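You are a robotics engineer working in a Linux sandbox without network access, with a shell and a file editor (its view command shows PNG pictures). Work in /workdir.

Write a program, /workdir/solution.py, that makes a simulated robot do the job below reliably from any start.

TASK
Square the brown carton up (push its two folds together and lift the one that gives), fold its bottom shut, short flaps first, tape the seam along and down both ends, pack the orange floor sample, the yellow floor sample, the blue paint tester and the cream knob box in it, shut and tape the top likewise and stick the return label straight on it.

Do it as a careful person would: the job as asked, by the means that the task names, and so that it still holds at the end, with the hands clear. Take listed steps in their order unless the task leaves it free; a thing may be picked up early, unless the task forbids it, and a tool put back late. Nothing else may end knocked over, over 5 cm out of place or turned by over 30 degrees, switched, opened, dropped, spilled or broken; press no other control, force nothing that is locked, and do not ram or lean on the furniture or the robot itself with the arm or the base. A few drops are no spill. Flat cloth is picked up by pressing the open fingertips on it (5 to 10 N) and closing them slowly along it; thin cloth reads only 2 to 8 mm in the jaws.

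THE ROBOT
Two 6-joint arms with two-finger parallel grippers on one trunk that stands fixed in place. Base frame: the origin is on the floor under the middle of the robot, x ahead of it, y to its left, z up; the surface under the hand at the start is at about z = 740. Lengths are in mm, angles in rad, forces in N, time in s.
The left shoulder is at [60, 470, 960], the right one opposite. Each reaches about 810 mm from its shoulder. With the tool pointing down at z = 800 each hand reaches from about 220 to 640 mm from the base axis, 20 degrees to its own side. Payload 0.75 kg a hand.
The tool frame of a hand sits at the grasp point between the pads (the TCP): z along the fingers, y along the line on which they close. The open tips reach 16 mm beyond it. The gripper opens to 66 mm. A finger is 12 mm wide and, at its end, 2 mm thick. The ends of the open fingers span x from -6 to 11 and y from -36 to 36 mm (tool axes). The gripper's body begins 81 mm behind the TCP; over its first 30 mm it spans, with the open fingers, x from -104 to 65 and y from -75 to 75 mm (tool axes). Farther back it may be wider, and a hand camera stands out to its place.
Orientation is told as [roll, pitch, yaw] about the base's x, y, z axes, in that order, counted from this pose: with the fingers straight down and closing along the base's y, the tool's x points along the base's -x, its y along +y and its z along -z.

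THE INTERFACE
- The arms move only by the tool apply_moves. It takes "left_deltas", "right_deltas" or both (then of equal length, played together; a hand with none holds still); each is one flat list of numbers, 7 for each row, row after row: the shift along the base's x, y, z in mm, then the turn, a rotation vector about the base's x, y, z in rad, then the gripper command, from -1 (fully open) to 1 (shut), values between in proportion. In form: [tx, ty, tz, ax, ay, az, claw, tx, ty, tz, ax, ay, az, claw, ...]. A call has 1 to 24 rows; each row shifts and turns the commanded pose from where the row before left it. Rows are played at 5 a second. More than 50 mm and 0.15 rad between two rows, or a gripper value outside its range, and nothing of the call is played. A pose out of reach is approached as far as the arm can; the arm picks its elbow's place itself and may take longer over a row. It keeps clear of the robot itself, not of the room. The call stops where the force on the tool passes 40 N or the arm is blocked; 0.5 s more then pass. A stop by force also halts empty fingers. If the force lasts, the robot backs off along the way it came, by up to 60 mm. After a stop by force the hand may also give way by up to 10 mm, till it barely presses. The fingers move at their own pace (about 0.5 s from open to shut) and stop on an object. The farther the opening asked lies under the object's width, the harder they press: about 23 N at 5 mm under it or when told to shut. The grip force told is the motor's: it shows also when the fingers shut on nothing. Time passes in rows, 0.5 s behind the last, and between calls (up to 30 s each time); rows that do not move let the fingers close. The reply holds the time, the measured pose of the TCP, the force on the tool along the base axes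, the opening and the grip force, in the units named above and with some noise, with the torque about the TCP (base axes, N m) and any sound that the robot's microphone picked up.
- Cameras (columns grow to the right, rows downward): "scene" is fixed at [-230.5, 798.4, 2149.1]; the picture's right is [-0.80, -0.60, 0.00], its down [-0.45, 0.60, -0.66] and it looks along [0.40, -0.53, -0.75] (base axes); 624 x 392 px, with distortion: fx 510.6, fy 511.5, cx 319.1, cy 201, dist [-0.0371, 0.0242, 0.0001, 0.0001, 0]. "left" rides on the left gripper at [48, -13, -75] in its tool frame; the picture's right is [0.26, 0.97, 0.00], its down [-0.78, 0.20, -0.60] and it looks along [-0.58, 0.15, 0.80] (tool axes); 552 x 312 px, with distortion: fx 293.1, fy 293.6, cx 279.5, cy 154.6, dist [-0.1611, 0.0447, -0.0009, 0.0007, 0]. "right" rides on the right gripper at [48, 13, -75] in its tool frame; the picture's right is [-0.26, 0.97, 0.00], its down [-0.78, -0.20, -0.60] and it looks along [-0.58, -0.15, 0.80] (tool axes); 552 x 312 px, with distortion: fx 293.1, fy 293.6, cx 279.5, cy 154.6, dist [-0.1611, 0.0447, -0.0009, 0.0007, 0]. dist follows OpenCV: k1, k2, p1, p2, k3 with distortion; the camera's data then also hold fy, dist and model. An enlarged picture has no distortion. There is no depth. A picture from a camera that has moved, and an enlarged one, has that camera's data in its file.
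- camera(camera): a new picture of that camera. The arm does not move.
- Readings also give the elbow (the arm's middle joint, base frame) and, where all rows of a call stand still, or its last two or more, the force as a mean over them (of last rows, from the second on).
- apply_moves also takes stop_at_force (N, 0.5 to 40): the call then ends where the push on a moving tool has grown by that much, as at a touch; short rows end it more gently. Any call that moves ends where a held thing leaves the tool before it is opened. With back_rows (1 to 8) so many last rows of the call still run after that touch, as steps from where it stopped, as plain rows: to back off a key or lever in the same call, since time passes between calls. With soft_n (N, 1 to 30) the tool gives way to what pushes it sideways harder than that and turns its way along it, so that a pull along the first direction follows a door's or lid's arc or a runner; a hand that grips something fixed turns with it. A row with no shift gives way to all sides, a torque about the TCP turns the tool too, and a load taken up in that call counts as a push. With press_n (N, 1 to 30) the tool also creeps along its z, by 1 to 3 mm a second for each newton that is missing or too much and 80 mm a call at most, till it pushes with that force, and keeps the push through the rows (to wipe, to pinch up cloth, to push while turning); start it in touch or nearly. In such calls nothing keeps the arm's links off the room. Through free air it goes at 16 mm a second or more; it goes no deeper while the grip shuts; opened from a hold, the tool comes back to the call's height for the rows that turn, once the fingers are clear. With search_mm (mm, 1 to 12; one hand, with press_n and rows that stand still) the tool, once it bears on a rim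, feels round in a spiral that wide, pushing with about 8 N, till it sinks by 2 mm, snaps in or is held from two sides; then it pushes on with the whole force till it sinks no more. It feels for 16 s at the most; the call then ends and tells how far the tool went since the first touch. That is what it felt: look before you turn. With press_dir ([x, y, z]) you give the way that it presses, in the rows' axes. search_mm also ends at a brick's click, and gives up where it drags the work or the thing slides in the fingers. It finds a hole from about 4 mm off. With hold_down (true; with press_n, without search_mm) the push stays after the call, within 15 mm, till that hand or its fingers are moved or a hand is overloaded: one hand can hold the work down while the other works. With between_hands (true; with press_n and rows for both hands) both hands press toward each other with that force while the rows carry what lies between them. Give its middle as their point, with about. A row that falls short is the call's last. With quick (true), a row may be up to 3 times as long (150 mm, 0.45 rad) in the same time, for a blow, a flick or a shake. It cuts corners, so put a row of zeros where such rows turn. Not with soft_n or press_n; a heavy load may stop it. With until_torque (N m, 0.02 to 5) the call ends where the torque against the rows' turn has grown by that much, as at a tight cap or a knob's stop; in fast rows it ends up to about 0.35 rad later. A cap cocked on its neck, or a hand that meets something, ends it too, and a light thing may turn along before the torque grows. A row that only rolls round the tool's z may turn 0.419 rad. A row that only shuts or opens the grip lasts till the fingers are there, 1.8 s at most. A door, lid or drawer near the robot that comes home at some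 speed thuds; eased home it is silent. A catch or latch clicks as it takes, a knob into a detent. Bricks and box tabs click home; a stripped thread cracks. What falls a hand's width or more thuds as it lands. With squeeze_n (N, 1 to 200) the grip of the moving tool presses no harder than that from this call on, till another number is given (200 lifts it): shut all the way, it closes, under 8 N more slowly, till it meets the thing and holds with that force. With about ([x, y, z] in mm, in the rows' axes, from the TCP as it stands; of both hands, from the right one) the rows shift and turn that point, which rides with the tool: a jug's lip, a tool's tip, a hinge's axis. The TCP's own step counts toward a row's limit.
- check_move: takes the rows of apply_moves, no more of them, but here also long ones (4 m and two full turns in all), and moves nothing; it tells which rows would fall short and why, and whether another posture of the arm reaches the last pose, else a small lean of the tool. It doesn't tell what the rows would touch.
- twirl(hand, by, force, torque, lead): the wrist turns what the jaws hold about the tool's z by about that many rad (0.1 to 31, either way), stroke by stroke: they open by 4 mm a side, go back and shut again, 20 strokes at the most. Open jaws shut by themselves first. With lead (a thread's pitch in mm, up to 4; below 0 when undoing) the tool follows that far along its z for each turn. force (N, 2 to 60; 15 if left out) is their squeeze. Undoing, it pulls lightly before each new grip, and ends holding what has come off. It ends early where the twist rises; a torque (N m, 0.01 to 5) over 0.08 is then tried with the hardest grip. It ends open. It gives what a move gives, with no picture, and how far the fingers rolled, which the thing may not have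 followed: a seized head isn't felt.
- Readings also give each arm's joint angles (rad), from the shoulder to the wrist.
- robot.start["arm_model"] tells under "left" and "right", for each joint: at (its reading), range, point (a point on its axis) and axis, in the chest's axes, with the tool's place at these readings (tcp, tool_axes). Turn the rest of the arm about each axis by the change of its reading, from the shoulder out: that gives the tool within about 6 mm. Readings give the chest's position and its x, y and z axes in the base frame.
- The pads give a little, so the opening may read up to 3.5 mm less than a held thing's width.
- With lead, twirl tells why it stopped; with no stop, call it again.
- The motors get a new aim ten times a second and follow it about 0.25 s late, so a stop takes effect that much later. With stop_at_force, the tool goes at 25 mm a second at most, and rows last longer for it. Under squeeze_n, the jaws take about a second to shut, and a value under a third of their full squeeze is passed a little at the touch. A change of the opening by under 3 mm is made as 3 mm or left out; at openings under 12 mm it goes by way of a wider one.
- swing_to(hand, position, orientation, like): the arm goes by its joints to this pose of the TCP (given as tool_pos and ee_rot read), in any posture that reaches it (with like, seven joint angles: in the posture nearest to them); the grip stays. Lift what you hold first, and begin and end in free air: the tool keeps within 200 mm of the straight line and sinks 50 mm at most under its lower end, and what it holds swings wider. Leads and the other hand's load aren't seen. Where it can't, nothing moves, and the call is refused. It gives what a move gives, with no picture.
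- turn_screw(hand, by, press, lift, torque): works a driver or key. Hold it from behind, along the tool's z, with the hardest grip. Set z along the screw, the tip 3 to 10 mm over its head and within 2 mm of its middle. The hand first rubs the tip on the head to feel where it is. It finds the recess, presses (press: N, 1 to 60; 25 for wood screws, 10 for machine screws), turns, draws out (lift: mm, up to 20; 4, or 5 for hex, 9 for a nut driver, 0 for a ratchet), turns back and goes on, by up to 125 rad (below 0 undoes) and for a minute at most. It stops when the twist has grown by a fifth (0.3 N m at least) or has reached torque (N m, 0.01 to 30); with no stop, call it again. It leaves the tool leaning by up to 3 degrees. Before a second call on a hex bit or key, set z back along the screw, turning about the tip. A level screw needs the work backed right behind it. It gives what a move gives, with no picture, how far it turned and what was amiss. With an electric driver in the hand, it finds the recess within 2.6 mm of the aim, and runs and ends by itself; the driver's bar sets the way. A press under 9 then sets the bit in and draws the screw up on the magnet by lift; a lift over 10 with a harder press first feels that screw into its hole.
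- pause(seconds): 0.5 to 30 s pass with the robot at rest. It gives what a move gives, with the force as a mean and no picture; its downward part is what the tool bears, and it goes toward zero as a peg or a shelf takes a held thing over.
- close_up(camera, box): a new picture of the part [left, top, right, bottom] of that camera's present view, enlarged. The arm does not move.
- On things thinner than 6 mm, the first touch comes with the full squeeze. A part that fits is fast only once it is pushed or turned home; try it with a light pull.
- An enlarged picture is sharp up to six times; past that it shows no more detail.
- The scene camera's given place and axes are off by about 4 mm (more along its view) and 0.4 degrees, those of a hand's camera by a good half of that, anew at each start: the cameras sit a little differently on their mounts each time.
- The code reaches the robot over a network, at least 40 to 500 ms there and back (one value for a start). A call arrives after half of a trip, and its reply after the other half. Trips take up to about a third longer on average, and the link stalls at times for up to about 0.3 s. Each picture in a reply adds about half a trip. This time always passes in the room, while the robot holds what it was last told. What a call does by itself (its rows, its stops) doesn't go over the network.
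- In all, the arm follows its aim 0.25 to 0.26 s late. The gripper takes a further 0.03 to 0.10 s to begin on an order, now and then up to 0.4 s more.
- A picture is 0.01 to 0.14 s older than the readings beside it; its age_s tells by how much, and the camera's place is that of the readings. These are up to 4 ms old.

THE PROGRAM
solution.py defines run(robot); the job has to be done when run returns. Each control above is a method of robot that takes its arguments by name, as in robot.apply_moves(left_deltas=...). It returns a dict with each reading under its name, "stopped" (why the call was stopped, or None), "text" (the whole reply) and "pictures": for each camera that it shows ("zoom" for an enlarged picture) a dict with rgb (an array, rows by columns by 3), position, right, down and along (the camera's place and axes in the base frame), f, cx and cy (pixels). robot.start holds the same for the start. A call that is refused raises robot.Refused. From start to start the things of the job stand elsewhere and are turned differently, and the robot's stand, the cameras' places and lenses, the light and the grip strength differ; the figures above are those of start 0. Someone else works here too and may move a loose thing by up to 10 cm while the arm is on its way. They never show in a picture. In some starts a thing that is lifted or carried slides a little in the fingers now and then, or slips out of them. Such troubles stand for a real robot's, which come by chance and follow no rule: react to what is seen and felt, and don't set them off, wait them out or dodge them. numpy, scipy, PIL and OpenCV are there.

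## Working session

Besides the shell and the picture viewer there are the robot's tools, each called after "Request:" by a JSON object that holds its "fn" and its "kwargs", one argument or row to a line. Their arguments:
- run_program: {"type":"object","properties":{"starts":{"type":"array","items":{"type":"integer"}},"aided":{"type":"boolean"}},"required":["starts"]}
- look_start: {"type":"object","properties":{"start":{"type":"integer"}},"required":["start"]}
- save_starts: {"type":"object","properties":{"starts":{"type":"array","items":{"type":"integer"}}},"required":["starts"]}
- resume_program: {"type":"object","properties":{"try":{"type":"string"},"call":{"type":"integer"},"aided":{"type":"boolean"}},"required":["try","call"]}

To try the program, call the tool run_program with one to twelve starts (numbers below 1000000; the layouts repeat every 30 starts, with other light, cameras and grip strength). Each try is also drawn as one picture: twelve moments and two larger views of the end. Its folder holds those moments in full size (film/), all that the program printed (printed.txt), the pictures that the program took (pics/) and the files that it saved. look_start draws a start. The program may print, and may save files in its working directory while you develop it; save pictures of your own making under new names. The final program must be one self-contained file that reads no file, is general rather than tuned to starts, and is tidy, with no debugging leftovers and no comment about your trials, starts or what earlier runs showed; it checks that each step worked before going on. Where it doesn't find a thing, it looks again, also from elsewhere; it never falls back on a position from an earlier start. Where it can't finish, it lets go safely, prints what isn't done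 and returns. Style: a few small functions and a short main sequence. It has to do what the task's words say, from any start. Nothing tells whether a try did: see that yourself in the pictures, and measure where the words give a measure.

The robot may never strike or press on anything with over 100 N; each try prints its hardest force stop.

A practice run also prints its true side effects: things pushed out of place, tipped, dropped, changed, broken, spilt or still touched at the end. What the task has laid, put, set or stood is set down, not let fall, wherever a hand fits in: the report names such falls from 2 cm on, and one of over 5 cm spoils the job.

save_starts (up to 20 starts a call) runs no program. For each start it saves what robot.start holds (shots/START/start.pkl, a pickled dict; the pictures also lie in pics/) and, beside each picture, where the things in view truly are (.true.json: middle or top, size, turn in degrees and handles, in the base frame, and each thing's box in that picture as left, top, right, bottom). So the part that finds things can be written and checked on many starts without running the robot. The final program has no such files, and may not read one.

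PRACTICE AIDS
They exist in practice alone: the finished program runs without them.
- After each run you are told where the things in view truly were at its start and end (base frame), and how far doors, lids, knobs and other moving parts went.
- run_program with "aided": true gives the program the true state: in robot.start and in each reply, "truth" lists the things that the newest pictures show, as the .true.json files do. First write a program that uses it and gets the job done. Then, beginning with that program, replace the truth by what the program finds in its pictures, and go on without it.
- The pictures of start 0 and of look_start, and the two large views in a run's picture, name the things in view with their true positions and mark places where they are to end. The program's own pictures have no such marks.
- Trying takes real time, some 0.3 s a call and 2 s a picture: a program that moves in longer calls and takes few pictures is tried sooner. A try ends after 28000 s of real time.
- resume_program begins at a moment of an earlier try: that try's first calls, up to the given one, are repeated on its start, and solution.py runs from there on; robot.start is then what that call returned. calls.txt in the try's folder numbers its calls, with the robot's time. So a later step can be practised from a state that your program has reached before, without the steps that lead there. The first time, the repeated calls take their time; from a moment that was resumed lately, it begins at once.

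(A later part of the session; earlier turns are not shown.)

Request:
{"fn": "resume_program", "kwargs": {
  "try": "061_start20",
  "call": 171,
  "aided": true
}}

```text
start 20: the program ran to its end; ended at 371 s after 25 calls; force stops 2, the hardest at 40 N; side effects: sample carton right is still touched; sample carton left bottom is still touched; sample carton back bottom is still touched; picture: runs/062_start20/film.png
truly, at the start (base frame, mm): brown carton middle [428.0, 70.0, 742.0], turned -90.0 degrees; orange floor sample middle [304.0, 298.0, 750.0], turned 29.0 degrees; brown carton inside top [383.0, 70.0, 823.0], turned -90.0 degrees; yellow floor sample middle [416.0, 275.0, 750.0], turned -92.0 degrees; blue paint tester middle [637.0, 248.0, 760.0], turned 18.0 degrees; cream knob box middle [484.0, 366.0, 759.0], turned -83.0 degrees; return label middle [648.0, -200.0, 815.0], turned -90.0 degrees; brown carton back bottom flap middle [337.0, -90.0, 751.0], turned to 0.0 degrees (shut 90.0, open 0.0); brown carton front bottom flap middle [337.0, 70.0, 742.0], turned to 0.0 degrees (shut 90.0, open 0.0); brown carton back wall middle [428.0, -90.0, 751.0], turned to 178.0 degrees (shut 90.0, open 0.0); brown carton left bottom flap middle [341.0, 100.0, 748.0], turned to 0.0 degrees (shut 90.0, open 0.0); brown carton left wall middle [428.0, 100.0, 748.0], turned to 2.0 degrees (shut 90.0, open 0.0); brown carton left top flap middle [515.0, 100.0, 748.0], turned to 0.0 degrees (shut 90.0, open 0.0); brown carton back top flap middle [519.0, -90.0, 751.0], turned to 0.0 degrees (shut 90.0, open 0.0); brown carton front top flap middle [519.0, 70.0, 742.0], turned to 0.0 degrees (shut 90.0, open 0.0); red tape gun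 middle [452.0, -318.0, 769.0], turned 5.0 degrees
truly, at the end (base frame, mm): brown carton middle [360.0, -83.0, 872.0], turned -76.0 degrees; orange floor sample middle [304.0, 298.0, 750.0], turned 29.0 degrees; brown carton inside top [441.0, -63.0, 914.0], turned -76.0 degrees; yellow floor sample middle [416.0, 275.0, 750.0], turned -92.0 degrees; blue paint tester middle [637.0, 248.0, 760.0], turned 18.0 degrees; cream knob box middle [484.0, 366.0, 759.0], turned -83.0 degrees; return label middle [648.0, -200.0, 815.0], turned -90.0 degrees; brown carton right bottom flap middle [459.0, -135.0, 910.0], turned to 98.5 degrees (shut 90.0, open 0.0); brown carton left bottom flap middle [423.0, 4.0, 909.0], turned to 100.9 degrees (shut 90.0, open 0.0); brown carton right wall middle [467.0, -175.0, 870.0], turned to 88.1 degrees (shut 90.0, open 0.0); brown carton left wall middle [414.0, 43.0, 870.0], turned to 88.1 degrees (shut 90.0, open 0.0); brown carton back bottom flap middle [482.0, -59.0, 919.0], turned to 90.6 degrees (shut 90.0, open 0.0); brown carton front bottom flap middle [401.0, -73.0, 921.0], turned to 90.3 degrees (shut 90.0, open 0.0); brown carton back wall middle [521.0, -50.0, 867.0], turned to 91.9 degrees (shut 90.0, open 0.0); brown carton right top flap middle [464.0, -174.0, 782.0], turned to 1.8 degrees (shut 90.0, open 0.0); brown carton left top flap middle [412.0, 43.0, 782.0], turned to -1.4 degrees (shut 90.0, open 0.0)
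truly, parts that move: brown carton back bottom flap turns from 90 (shut) to 0 (open) degrees: 0 at the start, 0 to 90.6 on the way, 90.6 at the end; brown carton front bottom flap turns from 90 (shut) to 0 (open) degrees: 0 at the start, 0 to 90.4 on the way, 90.3 at the end; brown carton back wall turns from 90 (shut) to 0 (open) degrees: 178 at the start, 91.9 to 178 on the way, 91.9 at the end; brown carton left bottom flap turns from 90 (shut) to 0 (open) degrees: 0 at the start, 0 to 100.9 on the way, 100.9 at the end; brown carton left wall turns from 90 (shut) to 0 (open) degrees: 2 at the start, 2 to 88.1 on the way, 88.1 at the end; brown carton left top flap turns from 90 (shut) to 0 (open) degrees: 0 at the start, -1.5 to 0 on the way, -1.4 at the end; brown carton back top flap turns from 90 (shut) to 0 (open) degrees: 0 at the start, 0 to 2.3 on the way, 1.7 at the end; brown carton front top flap turns from 90 (shut) to 0 (open) degrees: 0 at the start, 0 to 0.2 on the way, 0.2 at the end
. 14.] w 22 | [342.0, -157.0, 871.0] -53.0 90  bbf:90 fbf:90 lbf:93 lw:88 rbf:93 rw:88
{'name': 'red tape gun', 'centre': [444.0, -318.0, 769.0], 'size': [307.0, 125.0, 58.0], 'yaw': 6.0, 'tilt': 0, 'foot_top_z': [740.0, 798.0], 'handles': [[353.0, -346.0, 769.0]]}
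near t354 | l tip [314.9  -9.3 873.9] err [0.3 3.3 0.8] F [-1.  5.  2.] w 0 | r tip [ 469.1 -222.6  874.1] err [-4.1  0.5  1. ] F [ 6.  0. -4.] w 0 | [342.0, -157.0, 871.0] -53.0 90 R[477, -198, 871] L[341, -20, 871] bbf:90 fbf:90 lbf:93 lw:88 rbf:93 rw:88
squeeze t358 | l tip [323.  -26.2 871.1] err [-0.6 -1.5 -2. ] F [-8. 14.  2.] w 0 | r tip [ 465.7 -213.4  872.7] err [ 1.3 -2.3 -0.3] F [12. -7. -4.] w 0 | [341.0, -155.0, 871.0] -53.0 90 L[341, -19, 871] R[475, -198, 871] bbf:90 fbf:90 lbf:93 lw:88 rbf:93 rw:88
0.3333333333333333 t360 | l tip [364.   10.3 920.7] err [-2.4 -5.1  1.7] F [ 1. -1. -2.] w 0 | r tip [ 459.4 -188.6  921.8] err [-4.2  8.4  2.7] F [ 1. -5. -3.] w 0 | [321.0, -126.0, 871.0] -65.0 90 R[443, -196, 871] L[349, 7, 871] bbf:90 fbf:90 lbf:93 lw:88 rbf:93 rw:88
!! t361 None ["left hand out of reach, approached as far as the arm can: row 2 (row 2: the arm can't take that pose from this posture; short by 8.0 mm and 0.052 rad)"]
0.6666666666666666 t361 | l tip [369.2  13.  922.9] err [0. 0. 0.] F [-1.  1. -1.] w 0 | r tip [ 458.4 -181.6  925.5] err [0. 0. 0.] F [-3. -5.  2.] w 0 | [322.0, -121.0, 871.0] -66.0 90 L[353, 12, 871] R[443, -192, 871] bbf:90 fbf:90 lbf:93 lw:88 rbf:93 rw:88
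!! t362 None ["left hand out of reach, approached as far as the arm can: row 1 (row 1: the arm can't take that pose from this posture; short by 8.0 mm and 0.052 rad)"]
1.0 t362 | l tip [371.8  14.4 923.6] err [0. 0. 0.] F [-1.  3.  0.] w 0 | r tip [ 461.5 -179.4  925.4] err [0. 0. 0.] F [-5. -8.  5.] w 0 | [325.0, -119.0, 871.0] -66.0 90 L[355, 14, 871] R[446, -190, 871] bbf:90 fbf:90 lbf:93 lw:88 rbf:93 rw:88
!! t369 stopped in row 6 (left hand): the force on the tool passed its limit at 40 N (the readings are from after the stop); the commanded pose is now the measured one []
!! t371 stopped in row 8 (left hand): the force on the tool passed its limit at 40 N (the readings are from after the stop); the commanded pose is now the measured one []
free t371 | l tip [438.1  42.1 917.6] err [0. 0. 0.] F [ 5. -0.  3.] w 0 | r tip [ 492.8 -167.7  919.7] err [0. 0. 0.] F [6. 1. 2.] w 0 | [360.0, -83.0, 872.0] -76.0 92 R[467, -175, 870] L[415, 43, 870] bbf:91 fbf:90 lbf:101 ltf:-1 lw:88 rbf:98 rtf:2 rw:88
```

```bash
cd /workdir; cat core.py; wc -l *.py; ls runs | tail -5
```

```text
import numpy as np
from scipy.spatial.transform import Rotation

HANDS = ("left", "right")
TABLE = 740.0
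OPEN = 66.0


# ---------------------------------------------------------------- poses (4 x 4, mm and degrees)

def shift(x=0.0, y=0.0, z=0.0):
    pose = np.eye(4)
    pose[:3, 3] = x, y, z
    return pose


def turn(axis, degrees):
    i, j = {"x": (1, 2), "y": (2, 0), "z": (0, 1)}[axis]
    c, s = np.cos(np.radians(degrees)), np.sin(np.radians(degrees))
    pose = np.eye(4)
    pose[i, i], pose[i, j], pose[j, i], pose[j, j] = c, -s, s, c
    return pose


def pose_of(position, rotation):
    pose = shift(*position)
    pose[:3, :3] = rotation
    return pose


def inverse(pose):
    return pose_of(-pose[:3, :3].T @ pose[:3, 3], pose[:3, :3].T)


def apply(pose, points):
    return np.asarray(points, float) @ pose[:3, :3].T + pose[:3, 3]


def step_between(a, b):
    """Shift and rotation vector, in the base's axes, that lead from pose a to pose b."""
    return np.r_[b[:3, 3] - a[:3, 3], Rotation.from_matrix(b[:3, :3] @ a[:3, :3].T).as_rotvec()]


def stepped(pose, step):
    return pose_of(pose[:3, 3] + step[:3], Rotation.from_rotvec(step[3:]).as_matrix() @ pose[:3, :3])


def lean(azimuth, tilt, roll=0.0):
    """Fingers tilted from straight down toward an azimuth; with no roll they are side by side."""
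    return turn("z", azimuth) @ turn("y", 180 - tilt) @ turn("z", roll)


def tip_at(point, attitude, side=0.0):
    """Tool pose that puts the fingertips' middle, or the spot `side` mm along their line, on a point."""
    return shift(*point) @ attitude @ shift(-2, -side, -16)


# ---------------------------------------------------------------- kinematics

SHOULDER = {"left": np.array([60, 470, 960.0]), "right": np.array([60, -470, 960.0])}
UPPER_ARM, FOREARM, WRIST, CRANK = 305.85, 300.0, 199.8, 11.22
JOINT_LOW = np.array([-168, -98, 8, -168, -99, -167])
JOINT_HIGH = np.array([168, 64, 172, 168, 120, 167])
FRICTION_LAG = np.array([0.17, 0.55, 0.4, 0.2, 0.22, 0.2])
STIFFNESS = np.array([78, 250, 240, 30, 85, 20]) * 1000


def links(hand, q):
    """Poses of the elbow, the wrist and the tool at these joint angles."""
    upper = shift(*SHOULDER[hand]) @ turn("z", q[0]) @ turn("y", q[1] + CRANK)
    elbow = upper @ shift(z=UPPER_ARM) @ turn("y", q[2] - CRANK)
    wrist = elbow @ shift(z=FOREARM) @ turn("z", q[3]) @ turn("y", q[4]) @ turn("z", q[5])
    return elbow, wrist, wrist @ shift(z=WRIST)


def postures(hand, pose):
    """Both wrist postures that give a tool pose; a stretched arm where it is out of reach."""
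    w = apply(pose, [0, 0, -WRIST]) - SHOULDER[hand]
    d = min(np.linalg.norm(w), UPPER_ARM + FOREARM - 1e-6)
    bend = 180 - np.degrees(np.arccos((UPPER_ARM**2 + FOREARM**2 - d * d) / (2 * UPPER_ARM * FOREARM)))
    rise = np.arccos((UPPER_ARM**2 + d * d - FOREARM**2) / (2 * UPPER_ARM * d))
    q0, q1 = np.degrees([np.arctan2(w[1], w[0]), np.arctan2(np.hypot(w[0], w[1]), w[2]) - rise])
    m = (turn("z", q0) @ turn("y", q1 + bend)).T @ pose
    q3, q4, q5 = np.degrees([np.arctan2(m[1, 2], m[0, 2]), np.arccos(np.clip(m[2, 2], -1, 1)),
                             np.arctan2(m[2, 1], -m[2, 0])])
    arm = [q0, q1 - CRANK, bend + CRANK]
    return np.array([arm + [q3, q4, q5], arm + [q3 % 360 - 180, -q4, q5 % 360 - 180]])


def nearest_posture(hand, pose, near):
    return min(postures(hand, pose), key=lambda q: np.abs((q - near + 180) % 360 - 180).sum())


def deflection(hand, q, force, point):
    """Degrees by which the joints' aims must lead for a point of the tool to exert a force."""
    spots = np.array([apply(links(hand, q + np.degrees(1e-4) * way)[2], point) for way in np.eye(7, 6)])
    return np.degrees((spots[:6] - spots[6]) @ force / 1e-4 / STIFFNESS)


def joint_room(q):
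    """Degrees to the nearest joint limit; a nearly straight elbow counts as one."""
    return min((q - JOINT_LOW).min(), (JOINT_HIGH - q).min(), q[2] - CRANK - 12)


def path_room(hand, q, poses):
    """The least joint room along a path that is begun in the posture q."""
    room = np.inf
    for pose in poses:
        q = q + (nearest_posture(hand, pose, q) - q + 180) % 360 - 180
        room = min(room, joint_room(q))
    return room


# ---------------------------------------------------------------- moving the arms

class Trouble(Exception):
    """A step did not work."""


class Arms:
    """Plays paths on the soft arms, leading each joint by its friction lag."""

    def __init__(self, robot):
        self.robot, self.reading = robot, robot.start
        self.goal = {h: self.pose(h) for h in HANDS}
        self.command = dict(self.goal)
        self.lead = {h: np.zeros(6) for h in HANDS}
        self.opening = {h: OPEN for h in HANDS}
        self.force = {h: np.zeros(3) for h in HANDS}
        self.contact = {h: np.array([2, 0, 16.0]) for h in HANDS}
        self.load = {h: (0.0, np.zeros(3)) for h in HANDS}

    def pose(self, hand):
        rotation = Rotation.from_euler("xyz", self.reading[hand + "_ee_rot"]).as_matrix()
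        return pose_of(self.reading[hand + "_tool_pos"], rotation) @ turn("y", 180)

    def joints(self, hand):
        q = np.degrees(self.reading[hand + "_joint angles"])[[0, 1, 3, 4, 5, 6]]
        return q * [-1, 1, 1, -1, 1, -1] if hand == "left" else q

    def width(self, hand):
        return self.reading[hand + "_gripper_width"]

    def tip(self, hand, side=0.0):
        return apply(self.pose(hand), [2, side, 16])

    def _rows(self, hand, poses, forces):
        q = nearest_posture(hand, self.goal[hand], self.joints(hand))
        rows = []
        for pose, force in zip(poses, forces):
            q_next = nearest_posture(hand, pose, q)
            self.lead[hand] = np.clip(self.lead[hand] + 4 * (q_next - q), -FRICTION_LAG, FRICTION_LAG)
            q = q_next
            weight, middle = self.load[hand]
            extra = deflection(hand, q, force, self.contact[hand]) + deflection(hand, q, [0, 0, weight], middle)
            command = links(hand, q + self.lead[hand] + extra)[2]
            rows += [*step_between(self.command[hand], command), 1 - 2 * self.opening[hand] / OPEN]
            self.command[hand], self.goal[hand], self.force[hand] = command, pose, force
        return [float(v) for v in rows]

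    def move(self, paths, step=30.0, free=True, wait=0, push=None, **options):
        """Takes each hand through its poses; `free` says that they end touching nothing firm, and
        `push` gives for a hand the force that it exerts at each pose, or at all of them."""
        forces = {h: np.broadcast_to((push or {}).get(h, self.force[h]), (len(paths[h]), 3)) for h in paths}
        poses, pushes = {h: [self.goal[h]] for h in paths}, {h: [self.force[h]] for h in paths}
        for i, targets in enumerate(zip(*paths.values())):
            steps = {h: step_between(poses[h][-1], t) for h, t in zip(paths, targets)}
            n = 1 + int(max(max(np.linalg.norm(s[:3]) / step, np.linalg.norm(s[3:]) / 0.11,
                                np.linalg.norm(forces[h][i] - pushes[h][-1]) / 2.5) for h, s in steps.items()))
            for h in paths:
                poses[h] += [stepped(poses[h][-1], steps[h] * (k + 1) / n) for k in range(n)]
                pushes[h] += list(np.linspace(pushes[h][-1], forces[h][i], n + 1)[1:])
        for h in paths:
            poses[h], pushes[h] = (rows[h][1:] + rows[h][-1:] * wait for rows in (poses, pushes))
        for k in range(0, len(poses[h]), 24):
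            deltas = {h + "_deltas": self._rows(h, poses[h][k:k + 24], pushes[h][k:k + 24]) for h in paths}
            self.reading = self.robot.apply_moves(**deltas, **options)
            if self.reading["stopped"] or "out of reach" in self.reading["text"]:
                for h in paths:
                    self.goal[h] = self.command[h] = self.pose(h)
                    self.lead[h], self.force[h] = np.zeros(6), np.zeros(3)
                return False
        if free:
            for h in paths:
                self.command[h] = stepped(self.command[h], step_between(self.goal[h], self.pose(h)))
        return True

    def go(self, hand, *poses, push=None, **options):
        return self.move({hand: list(poses)}, push=None if push is None else {hand: push}, **options)

    def settle(self, hand, pose, step=30.0, within=1.5):
        """Goes to a pose in free air and corrects until the reading agrees."""
        for _ in range(3):
            self.go(hand, pose, step=step)
            if np.linalg.norm(self.pose(hand)[:3, 3] - pose[:3, 3]) < within:
                break
            self.goal[hand] = self.pose(hand)

    def grip(self, hand, opening, **options):
        self.opening[hand] = opening
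        self.go(hand, self.goal[hand], wait=3, free=False, **options)

    def joint_path(self, hand, end):
        """Poses on the way to a posture by the joints, never lower than the straight line."""
        start = nearest_posture(hand, self.goal[hand], self.joints(hand))
        heights = self.goal[hand][2, 3], links(hand, end)[2][2, 3]
        path = []
        for share in np.linspace(0, 1, 13)[1:]:
            way = links(hand, start + share * (end - start))[2]
            way[2, 3] = max(way[2, 3], np.interp(share, (0, 1), heights))
            path.append(way)
        return path

    def travel(self, targets, **options):
        """Goes by the joints to the first of a hand's poses."""
        return self.move({h: self.joint_path(h, postures(h, poses[0])[0]) for h, poses in targets.items()}, **options)
  216 core.py
   61 dev.py
   31 fake.py
   41 geo.py
  208 lib.py
    9 solution.py
  145 steps.py
  711 total
058_start20
059_start20
060_start20
061_start20
062_start20
```

```bash
cd /workdir; cat steps.py; cat dev.py; cat solution.py
```

```text
from dev import *
SG={'left':1,'right':-1}
def rot(T): return pose_of([0,0,0],T[:3,:3])
def sc(p): return np.sin(np.radians(p)),np.cos(np.radians(p))
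def both(f): return {h:f(h) for h in HANDS}
def standing(a):
    a.cam('scene'); c=a.T['brown carton']; return shift(*c['centre'][:2],918)@turn('z',c['yaw']+90)@shift(81.5)
def stand_up(a,C0,end):
    d=step_between(C0,end); yaw0=np.degrees(np.arctan2(C0[1,0],C0[0,0])); yaw1=np.degrees(np.arctan2(end[1,0],end[0,0]))
    def Cs(s): return shift(*(C0[:3,3]+s*d[:3]))@shift(z=48*np.sin(np.pi*s)**0.6)@turn('z',yaw0+s*(yaw1-yaw0))@turn('y',90*s)
    def H(h,s,d=0): return Cs(s)@shift(-47,SG[h]*111.5)@turn('z',-SG[h]*(3+s*(12 if h=='left' else 6)))@shift(-54-d,0,22*(1-s*0)+d*0.2*(1-s))@lean(0,76)
    a.opening={'left':44,'right':44}
    S=np.linspace(0,1,13)
    a.travel({h:[shift(z=170)@H(h,0,70)]+[H(h,s) for s in S] for h in HANDS})
    a.move({h:[shift(z=30)@H(h,0,70),H(h,0,55),H(h,0)] for h in HANDS}); a.move({h:[H(h,0)] for h in HANDS})
    a.opening={'left':0,'right':0}; a.move({h:[H(h,0)] for h in HANDS},wait=3,free=False); a.show('pinch',*HANDS)
    a.move({h:[H(h,s) for s in S[1:]] for h in HANDS},step=12,free=False)
    a.move({h:[shift(z=-6)@H(h,1)] for h in HANDS},step=2,free=False); a.show('down',*HANDS)
    a.opening={'left':44,'right':44}; a.move({h:[a.goal[h]] for h in HANDS},wait=3,free=False)
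    a.move({h:[H(h,1,55)@turn('y',-20)] for h in HANDS},step=20); a.show('free',*HANDS)
def fold_short(a,B):
    def N(h,p): s,c=sc(p); return np.array([0,SG[h]*c,s])
    def P(h,p,r=None,off=0):
        s,c=sc(p); n=N(h,p); r=r or np.interp(p,(60,150),(48,36))
        return B@touch(np.array([-15*np.interp(p,(40,120),(0,1)),SG[h]*(110-r*s),r*c])+n*(3+off),n,lean(-90*SG[h],np.interp(p,(0,90,130),(42,28,21)),-90*SG[h]),1)@shift(y=SG[h]*34)
    A=range(0,161,10); a.opening={'left':66,'right':66}
    for h in HANDS: a.contact[h]=np.array([2,-SG[h]*34,16.])
    a.travel({h:[P(h,0,115,50)]+[P(h,p) for p in A] for h in HANDS})
    a.move({h:[P(h,0,48,30),P(h,0,48,12)] for h in HANDS}); a.show('near',*HANDS)
    for part in (A[:5],A[5:10],A[10:]):
        a.move({h:[P(h,p) for p in part] for h in HANDS},push={h:[-B[:3,:3]@N(h,p)*np.interp(p,(0,50,100,160),(2,3.5,4.5,7)) for p in part] for h in HANDS},step=6,free=False); a.show(part[-1],*HANDS)
    a.move({h:[a.goal[h]] for h in HANDS},wait=10,free=False)
    a.move({h:[P(h,p) for p in (140,120,100,80)]+[P(h,80,45,80)] for h in HANDS},push={h:[0,0,0] for h in HANDS},step=10); a.show('free',*HANDS)
    for h in HANDS: a.contact[h]=np.array([2,0,16.])
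SIDE={'left':-1,'right':1}
def flap(B,side,p): return B@shift(side*80,0,3.5)@turn('y',-side*p)
def corner(B,h,p,d=0): return flap(B,SIDE[h],p)@shift(SIDE[h]*1.5,SG[h]*84,60)@lean(-90*SG[h],55,90-90*SG[h])@shift(z=-d)
def crease_long(a,B0,B1,start):
    L,R=HANDS; a.opening={h:50 for h in HANDS}; A=np.linspace(0,1,10); end={L:66,R:40}
    path={h:[corner(shift(z=6*np.sin(np.pi*s)**.5)@stepped(B0,s*step_between(B0,B1)),h,start[h]+s*(end[h]-start[h])) for s in A] for h in HANDS}
    a.travel({h:[path[h][0]@shift(z=-80)]+path[h] for h in HANDS})
    a.move({h:path[h][:1] for h in HANDS},step=15); a.move({h:path[h][:1] for h in HANDS}); a.show('near',*HANDS)
    a.opening={h:0 for h in HANDS}; a.move({h:[a.goal[h]] for h in HANDS},wait=3,free=False); a.show('pinch',*HANDS)
    a.move({h:path[h][1:] for h in HANDS},step=8,free=False,wait=10); a.show('near in',*HANDS)
    a.move({L:[corner(B1,L,p) for p in (52,42,34)],R:[corner(B1,R,p) for p in (44,55,66)]},step=8,free=False); a.show('far in',*HANDS)
    a.grip(L,24); a.go(L,corner(B1,L,34,60)); a.show('L off',L,R)
def shut_long(a,B,B1):
    L,R=HANDS
    def PL(p,off=0): return tip_at(apply(flap(B,-1,p),[-3-off,45,np.interp(p,(40,90),(52,47))]),rot(B)@lean(-90,45),-33)@shift(-np.interp(p,(20,90),(0,6)))
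    a.opening[L]=66; a.contact[L]=np.array([2,-33,16.])
    a.go(L,shift(z=60)@a.goal[L],shift(z=70)@PL(10,6),PL(10,6)); a.show('L near',L,R)
    part=(20,30,40,50,60,68); a.go(L,*[PL(p) for p in part],push=[B[:3,:3]@[np.interp(p,(20,60),(0,2)),0,-np.interp(p,(20,70),(0,5))] for p in part],step=6,free=False); a.show(part[-1],L,R)
    a.contact[L]=np.array([2,0,16.]); a.opening[R]=14
    off=shift(*flap(B1,1,66)[:3,0]*6); a.go(R,off@corner(B1,R,66),wait=3,free=False); a.go(R,off@corner(B1,R,66,60),step=12); a.show('R off',L,R)
    a.go(L,PL(80),PL(90),push=[[0,0,-9],[0,0,-14]],step=5,free=False); a.show('held',L,R)
G0=pose_of([0,0,0],np.array([[0,0,-1],[0,-1,0],[-1,0,0.]]).T)
ROLLER=np.array([141,-50,0.])
def gun_at(B,y,z,b,x=0): return B@shift(x,y,z)@turn('x',-b)@G0@shift(*-ROLLER)
def gun_in_hand(a,tag=''):
    """tool pose in the gun frame from truth"""
    for c in('scene','left','right'):
        a.T.pop('red tape gun',0); a.cam(c)
        if 'red tape gun' in a.T: break
    else: print(tag,'gun unseen'); return
    g=a.T['red tape gun']; I=inverse(a.pose('right')); c,h=apply(I,[g['centre'],g['handles'][0]]); d=c-h
    droop=np.degrees(np.arctan2(d[2],d[0])); Rg=inverse(lean(0,droop,180)); G=shift(*c)@Rg
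    print(tag,'gun droop %.0f'%droop,'tcp in gun',inverse(G)[:3,3],'dy %.0f'%d[1],'roller',apply(a.pose('right')@G,ROLLER))
    return inverse(G)
def take_gun(a,G,B):
    R='right'; a.opening[R]=55
    P=next(p for k in(0,3,-3,6,-6,9,-9,12,-12,15,-15) for p in [G@shift(-60,-17,6)@lean(k,0,180)] if abs(postures(R,p)[0][5])<165)
    a.go(R,shift(0,-60,60)@a.goal[R]); a.travel({R:[shift(z=220)@P,P]}); a.settle(R,shift(z=60)@P); a.settle(R,P,step=10); a.grip(R,0); a.show('gun',R)
    a.load[R]=(3,np.array([60,-15,35.]))
    a.go(R,shift(z=100)@P,step=12); a.go(R,shift(z=370)@P,step=25); H=gun_in_hand(a,'up')
    a.travel({R:[gun_at(B,-220,20,0)@H]},step=20)
    return gun_in_hand(a,'hang')
RC,CY,CZ=16.,109.,2.5
Q=RC*np.pi/2
def track(s):
    """roller centre (y,z) and outward normal at arc length s from the seam's middle"""
    k=np.sign(s) or 1; t=np.clip((abs(s)-CY)/RC,0,np.pi/2); n=np.array([k*np.sin(t),np.cos(t)])
    return np.array([k*min(abs(s),CY),CZ-max(abs(s)-CY-Q,0)])+RC*n,n
def along(yz):
    S=np.arange(-220,220,0.5); d=[np.linalg.norm(track(s)[0]-yz) for s in S]; s=S[np.argmin(d)]; p,n=track(s); return s,(yz-p)@n
def heard(a): return ' '.join(l for l in a.reading['text'].split('\n') if 'heard' in l)
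def roll(a,B,H,S,beta,press,st):
    R='right'
    for s in S:
        p,n=track(s); t=np.array([n[1],-n[0]]); F=st['pull']*t-press(s)*n
        a.go(R,gun_at(B,*p,beta(s),st['x'])@H,push=B[:3,:3]@[0,*F],step=5,free=False)
        m=apply(inverse(B)@a.pose(R)@inverse(H),ROLLER); sm,off=along(m[1:])
        st['pull']=np.clip(st['pull']+0.2*(s-sm),-2,12); st['x']=np.clip(st['x']-0.4*m[0],-20,20)
        print('s %.0f at %.0f off %.0f x %.0f pull %.1f'%(s,sm,off,m[0],st['pull']),'F',(B[:3,:3].T@a.reading['right_force']).round(),'w',a.width(R),a.st().replace('lbf:93','').replace('rbf:93',''),heard(a))
def true_roller(a,B,H):
    for c in('right','scene','left'):
        a.T.pop('red tape gun',0); a.cam(c)
        if 'red tape gun' in a.T: break
    g=a.T['red tape gun']; c=np.array(g['centre']); d=c-g['handles'][0]; d/=np.linalg.norm(d); z=(a.pose('right')@inverse(H))[:3,2]; z=z-d*(z@d); z/=np.linalg.norm(z)
    G=pose_of(c,np.column_stack([d,np.cross(z,d),z]))@turn('z',-10.45); G=inverse(B)@G
    return 'true %s beta %.0f'%(apply(G,ROLLER),np.degrees(np.arctan2(-G[1,0],-G[2,0])))
def tell(a,B,H,tag):
    print(tag,'read',apply(inverse(B)@a.pose('right')@inverse(H),ROLLER),'F',(B[:3,:3].T@a.reading['right_force']).round(),'w',a.width('right'),heard(a),true_roller(a,B,H),a.st().replace('lbf:93','').replace('rbf:93',''))
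def runner(a,B,H):
    R='right'; a.contact[R]=apply(inverse(H),ROLLER)
    def run(*rows,**k):
        a.go(R,*[gun_at(B,y,z,b)@H for y,z,b,_,_ in rows],push=[B[:3,:3]@[0,fy,fz] for *_,fy,fz in rows],step=6,free=False,**k); tell(a,B,H,rows[-1][:3])
    return run
def tape(a,B,H):
    L,R=HANDS; run=runner(a,B,H)
    a.settle(R,gun_at(B,-155,-46,-45)@H)
    run((-125,-46,-45,0,0),(-125,-46,-45,8,0),wait=3)
    run((-125,0,-45,7,0)); run((-125,14,-45,3,1),(-121,28,-35,0,2),(-100,32,-10,0,1),(-100,18.5,-5,0,-7))
    run((15,18.5,0,1,-7))
    hold=B@tip_at([55,65,6.5],lean(-150,42))
    a.go(L,shift(z=25)@a.goal[L],push=[0,0,0],step=8); a.opening[L]=0; a.go(L,B@tip_at([75,115,50],lean(-150,42)))
    run((85,18.5,10,1,-7)); a.go(L,shift(z=25)@hold); a.go(L,hold,push=[0,0,-12],step=5,free=False); a.show('hold',L)
    run((115,18.5,20,2,-5)); run((135,18,35,2,-1),(145,10,45,1,0),(140,-5,45,0,0)); run((125,-5,48,-7,0)); run((125,-48,55,-7,-1))
    return run
def put_gun(a,G):
    R='right'; H=a.mem['H']; droop=np.degrees(np.arctan2(H[0,2],-H[2,2]))
    P=next(p for k in(0,3,-3,6,-6,9,-9,12,-12,15,-15) for p in [G@shift(*H[:3,3])@lean(k,0,180)] if abs(postures(R,p)[0][5])<165)
    a.travel({R:[shift(z=370)@P]},step=20); r=153-H[0,3]; d=-P[:3,0]*-1
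    a.go(R,*[shift(*(d*r*(1-np.cos(t))))@shift(z=r*np.sin(t))@P for t in np.radians([droop+8,droop])],step=20)
    a.load[R]=(0,np.zeros(3))
    a.go(R,*[shift(*(d*r*(1-np.cos(t))))@shift(z=r*np.sin(t))@P for t in np.radians([25,15,8,0])],step=10,free=False); a.show('gun down',R)
    a.grip(R,50); a.go(R,shift(z=120)@P); a.cam('right'); print(a.T['red tape gun'])
def look(a,h,target,att,dist=230):
    p,Rc=lib.CAM[h]; d=lib.unit(Rc@[0,-0.25,1]); T=att.copy(); T[:3,3]=np.array(target)-att[:3,:3]@(p+dist*d); return T
def lay_down(a,B,end):
    """B: standing frame; end: centre frame when lying"""
    C0=B@shift(z=-47); d=end[:3,3]-C0[:3,3]; yaw0=np.degrees(np.arctan2(C0[1,0],C0[0,0])); yaw1=np.degrees(np.arctan2(end[1,0],end[0,0]))
    def Cs(s):
        t=np.pi/2*s; low=max(83*np.sin(t)+131*np.cos(t),0); p=C0[:3,3]+s*d; p[2]=740+low+(0 if s in(0,1) else 14)
        return shift(*p)@turn('z',yaw0+s*(yaw1-yaw0))@turn('y',90*s)
    def H(h,s,off=0): return Cs(s)@shift(-20,SG[h]*(113+off),5)@turn('y',-50)@tip_at([0,0,0],lean(-90*SG[h],50,180))@shift(-6)
    S=np.linspace(0,1,10); a.opening={h:0 for h in HANDS}
    a.travel({h:[shift(z=120)@H(h,0,40)] for h in HANDS}); a.move({h:[H(h,0,40),H(h,0,15)] for h in HANDS}); a.show('near',*HANDS)
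    def F(h,s): return Cs(s)[:3,:3]@[0,-SG[h]*9,0]
    for h in HANDS: a.contact[h]=np.array([8,0,16.])
    a.move({h:[H(h,0)] for h in HANDS},step=4,free=False); a.move({h:[H(h,0)] for h in HANDS},push={h:F(h,0) for h in HANDS},free=False,wait=2); a.show('squeeze',*HANDS)
    for part in (S[1:4],S[4:7],S[7:]):
        a.move({h:[H(h,s) for s in part] for h in HANDS},push={h:[F(h,s) for s in part] for h in HANDS},step=10,free=False); a.show(part[-1],*HANDS)
    a.move({h:[shift(z=-5)@H(h,1)] for h in HANDS},step=3,free=False)
    a.move({h:[H(h,1,5),H(h,1,40),shift(z=120)@H(h,1,40)] for h in HANDS},push={h:[0,0,0] for h in HANDS},step=15); a.show('free',*HANDS)
    for h in HANDS: a.contact[h]=np.array([2,0,16.])
"""development helpers round core.py"""
import pickle,os,glob,sys
from core import *
import core, lib, geo
np.set_printoptions(precision=1,suppress=True,linewidth=200)
def pr(T): return (T[:3,3],T[:3,:3])
class Dev(Arms):
    walls=False
    def __init__(s,robot):
        super().__init__(robot); s.log=[]; s.logf='/workdir/tmp/devlog/%s.pkl'%os.path.basename(os.getcwd()); s.T={}; s.mem={}
        if s.reading['time_s']>0.5:
            here=np.r_[s.reading['left_tool_pos'],s.reading['right_tool_pos']]; best=None
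            for f in glob.glob('/workdir/tmp/devlog/*.pkl'):
                for t,p,st in pickle.load(open(f,'rb')):
                    d=np.abs(p-here).max()+abs(t-s.reading['time_s'])
                    if best is None or d<=best[0]: best=(d,st)
            if best and best[0]<3: s.restore(pickle.loads(best[1]))
            else: print('NO RESUME MATCH',best and best[0])
    def restore(s,st):
        s.goal,s.command,s.lead,s.opening,s.mem=st[:5]
        if len(st)>5: s.force,s.contact,s.load=st[5:8]
    def save(s):
        s.log.append((s.reading['time_s'],np.r_[s.reading['left_tool_pos'],s.reading['right_tool_pos']],pickle.dumps((s.goal,s.command,s.lead,s.opening,s.mem,s.force,s.contact,s.load))))
        pickle.dump(s.log,open(s.logf,'wb'))
    def move(s,paths,**k):
        ok=super().move(paths,**k)
        if not ok and 'as much as was asked' not in str(s.reading['stopped']): print('!! t%.0f'%s.reading['time_s'],s.reading['stopped'],[l[:170] for l in s.reading['text'].split('\n') if 'out of reach' in l])
        s.T.update({t['name']:t for t in s.reading.get('truth',[])}); s.save(); return ok
    def cam(s,c):
        r=s.robot.camera(camera=c); s.T.update({t['name']:t for t in r.get('truth',[])}); return r['pictures'][c]
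    def zoom(s,c,P,w):
        pic=s.cam(c); u,v=lib.project(pic,P)[0]; H,W=pic['rgb'].shape[:2]; hh=w*H/W; u=np.clip(u,w,W-w); v=np.clip(v,hh,H-hh)
        return s.robot.close_up(camera=c,box=[int(x) for x in(u-w,v-hh,u+w,v+hh)])['pictures']['zoom']
    def show(s,tag,*hands):
        print(tag,'t%.0f'%s.reading['time_s'],*['| %s tip %s err %s F %s w %.0f'%(h[0],s.tip(h),s.pose(h)[:3,3]-s.goal[h][:3,3],np.array(s.reading[h+'_force']).round(),s.width(h)) for h in hands],'|',s.st())
    def st(s):
        T={t['name']:t for t in s.reading.get('truth',[])}; c=T.get('brown carton',{})
        w=' '.join('%s%s'%(n[13].upper(),[int(x) for x in t['centre']]) for n,t in T.items() if n.endswith('wall') and n[13] in 'lr') if s.walls else ''
        return '%s %s %s %s '%(c.get('centre'),c.get('yaw'),c.get('tilt'),w)+' '.join('%s:%.0f'%(''.join(w[0] for w in n[13:].split()),t['now']) for n,t in sorted(T.items()) if 'now' in t and abs(t['now'])>0.9 and 'back wall' not in n)
    def flat(s):
        c=s.T['brown carton']; return shift(*c['centre'][:2],TABLE)@turn('z',c['yaw']+90)
def chk(L=None,R=None,wl=66,wr=66,**k): geo.check(L=L if L is None else pr(L)+(wl,),R=R if R is None else pr(R)+(wr,),**k)
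def cb(F,th=2,bot=(0,0,0,0),top=(0,0,0,0)):
    T=F@shift(z=3)@turn('z',-90); return geo.carton_boxes(T[:3,3],T[:3,:3],th,bot,top)
def gunb(x,y,yaw):
    c=np.array([x,y,769.]); R=turn('z',yaw)[:3,:3]; return {'handle':geo.box([-153,-28,-20],[-35,-6,29],c,R),'roll':geo.box([-30,-45,-29],[70,59,29],c,R)}

def Cb(C,th=90,bot=(0,0,0,0),top=(0,0,0,0)):
    """C: centre frame, X=v (to top flaps), Y=-u, Z=front->back"""
    T=C@shift(z=-80)@turn('z',-90); return geo.carton_boxes(T[:3,3],T[:3,:3],th,bot,top)
def truthC(T):
    """centre frame from truth of walls"""
    return {n[13:]:(t['centre'],t.get('now')) for n,t in T.items() if n.startswith('brown carton')}

def Sb(S,bot=(0,0,0,0),top=(0,0,0,0)):
    """S: frame at the middle of the upper short-flap hinges, x away, y left; standing on top flaps"""
    return Cb(S@shift(z=-47)@turn('y',90),90,bot,top)
def touch(point,normal,att,half=2):
    """tool pose whose nearest fingertip corner lies on the surface through point"""
    c=np.array([[x,y,0] for x in(-6,6) for y in(-half,half)])@att[:3,:3].T
    return tip_at(np.array(point)-np.array(normal)*(c@normal).min(),att)
import sys
sys.path.insert(0,'/workdir')
from steps import *
def run(robot):
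    a=Dev(robot); L,R=HANDS; H=a.mem['H']; B=a.mem['B']
    a.go(L,shift(z=25)@a.goal[L],push=[0,0,0],step=8); a.go(L,shift(-20,120,40)@a.goal[L])
    a.go(R,gun_at(B,150,55,0)@H,gun_at(B,-220,55,0)@H); put_gun(a,shift(452,-318,769)@turn('z',5))
    a.travel({R:[look(a,R,apply(B,[0,-113,-20]),rot(B)@lean(80,30),260)]}); a.cam(R)
    B=standing(a); a.walls=True; lay_down(a,B,shift(467,-40,823)); a.cam('scene')
```

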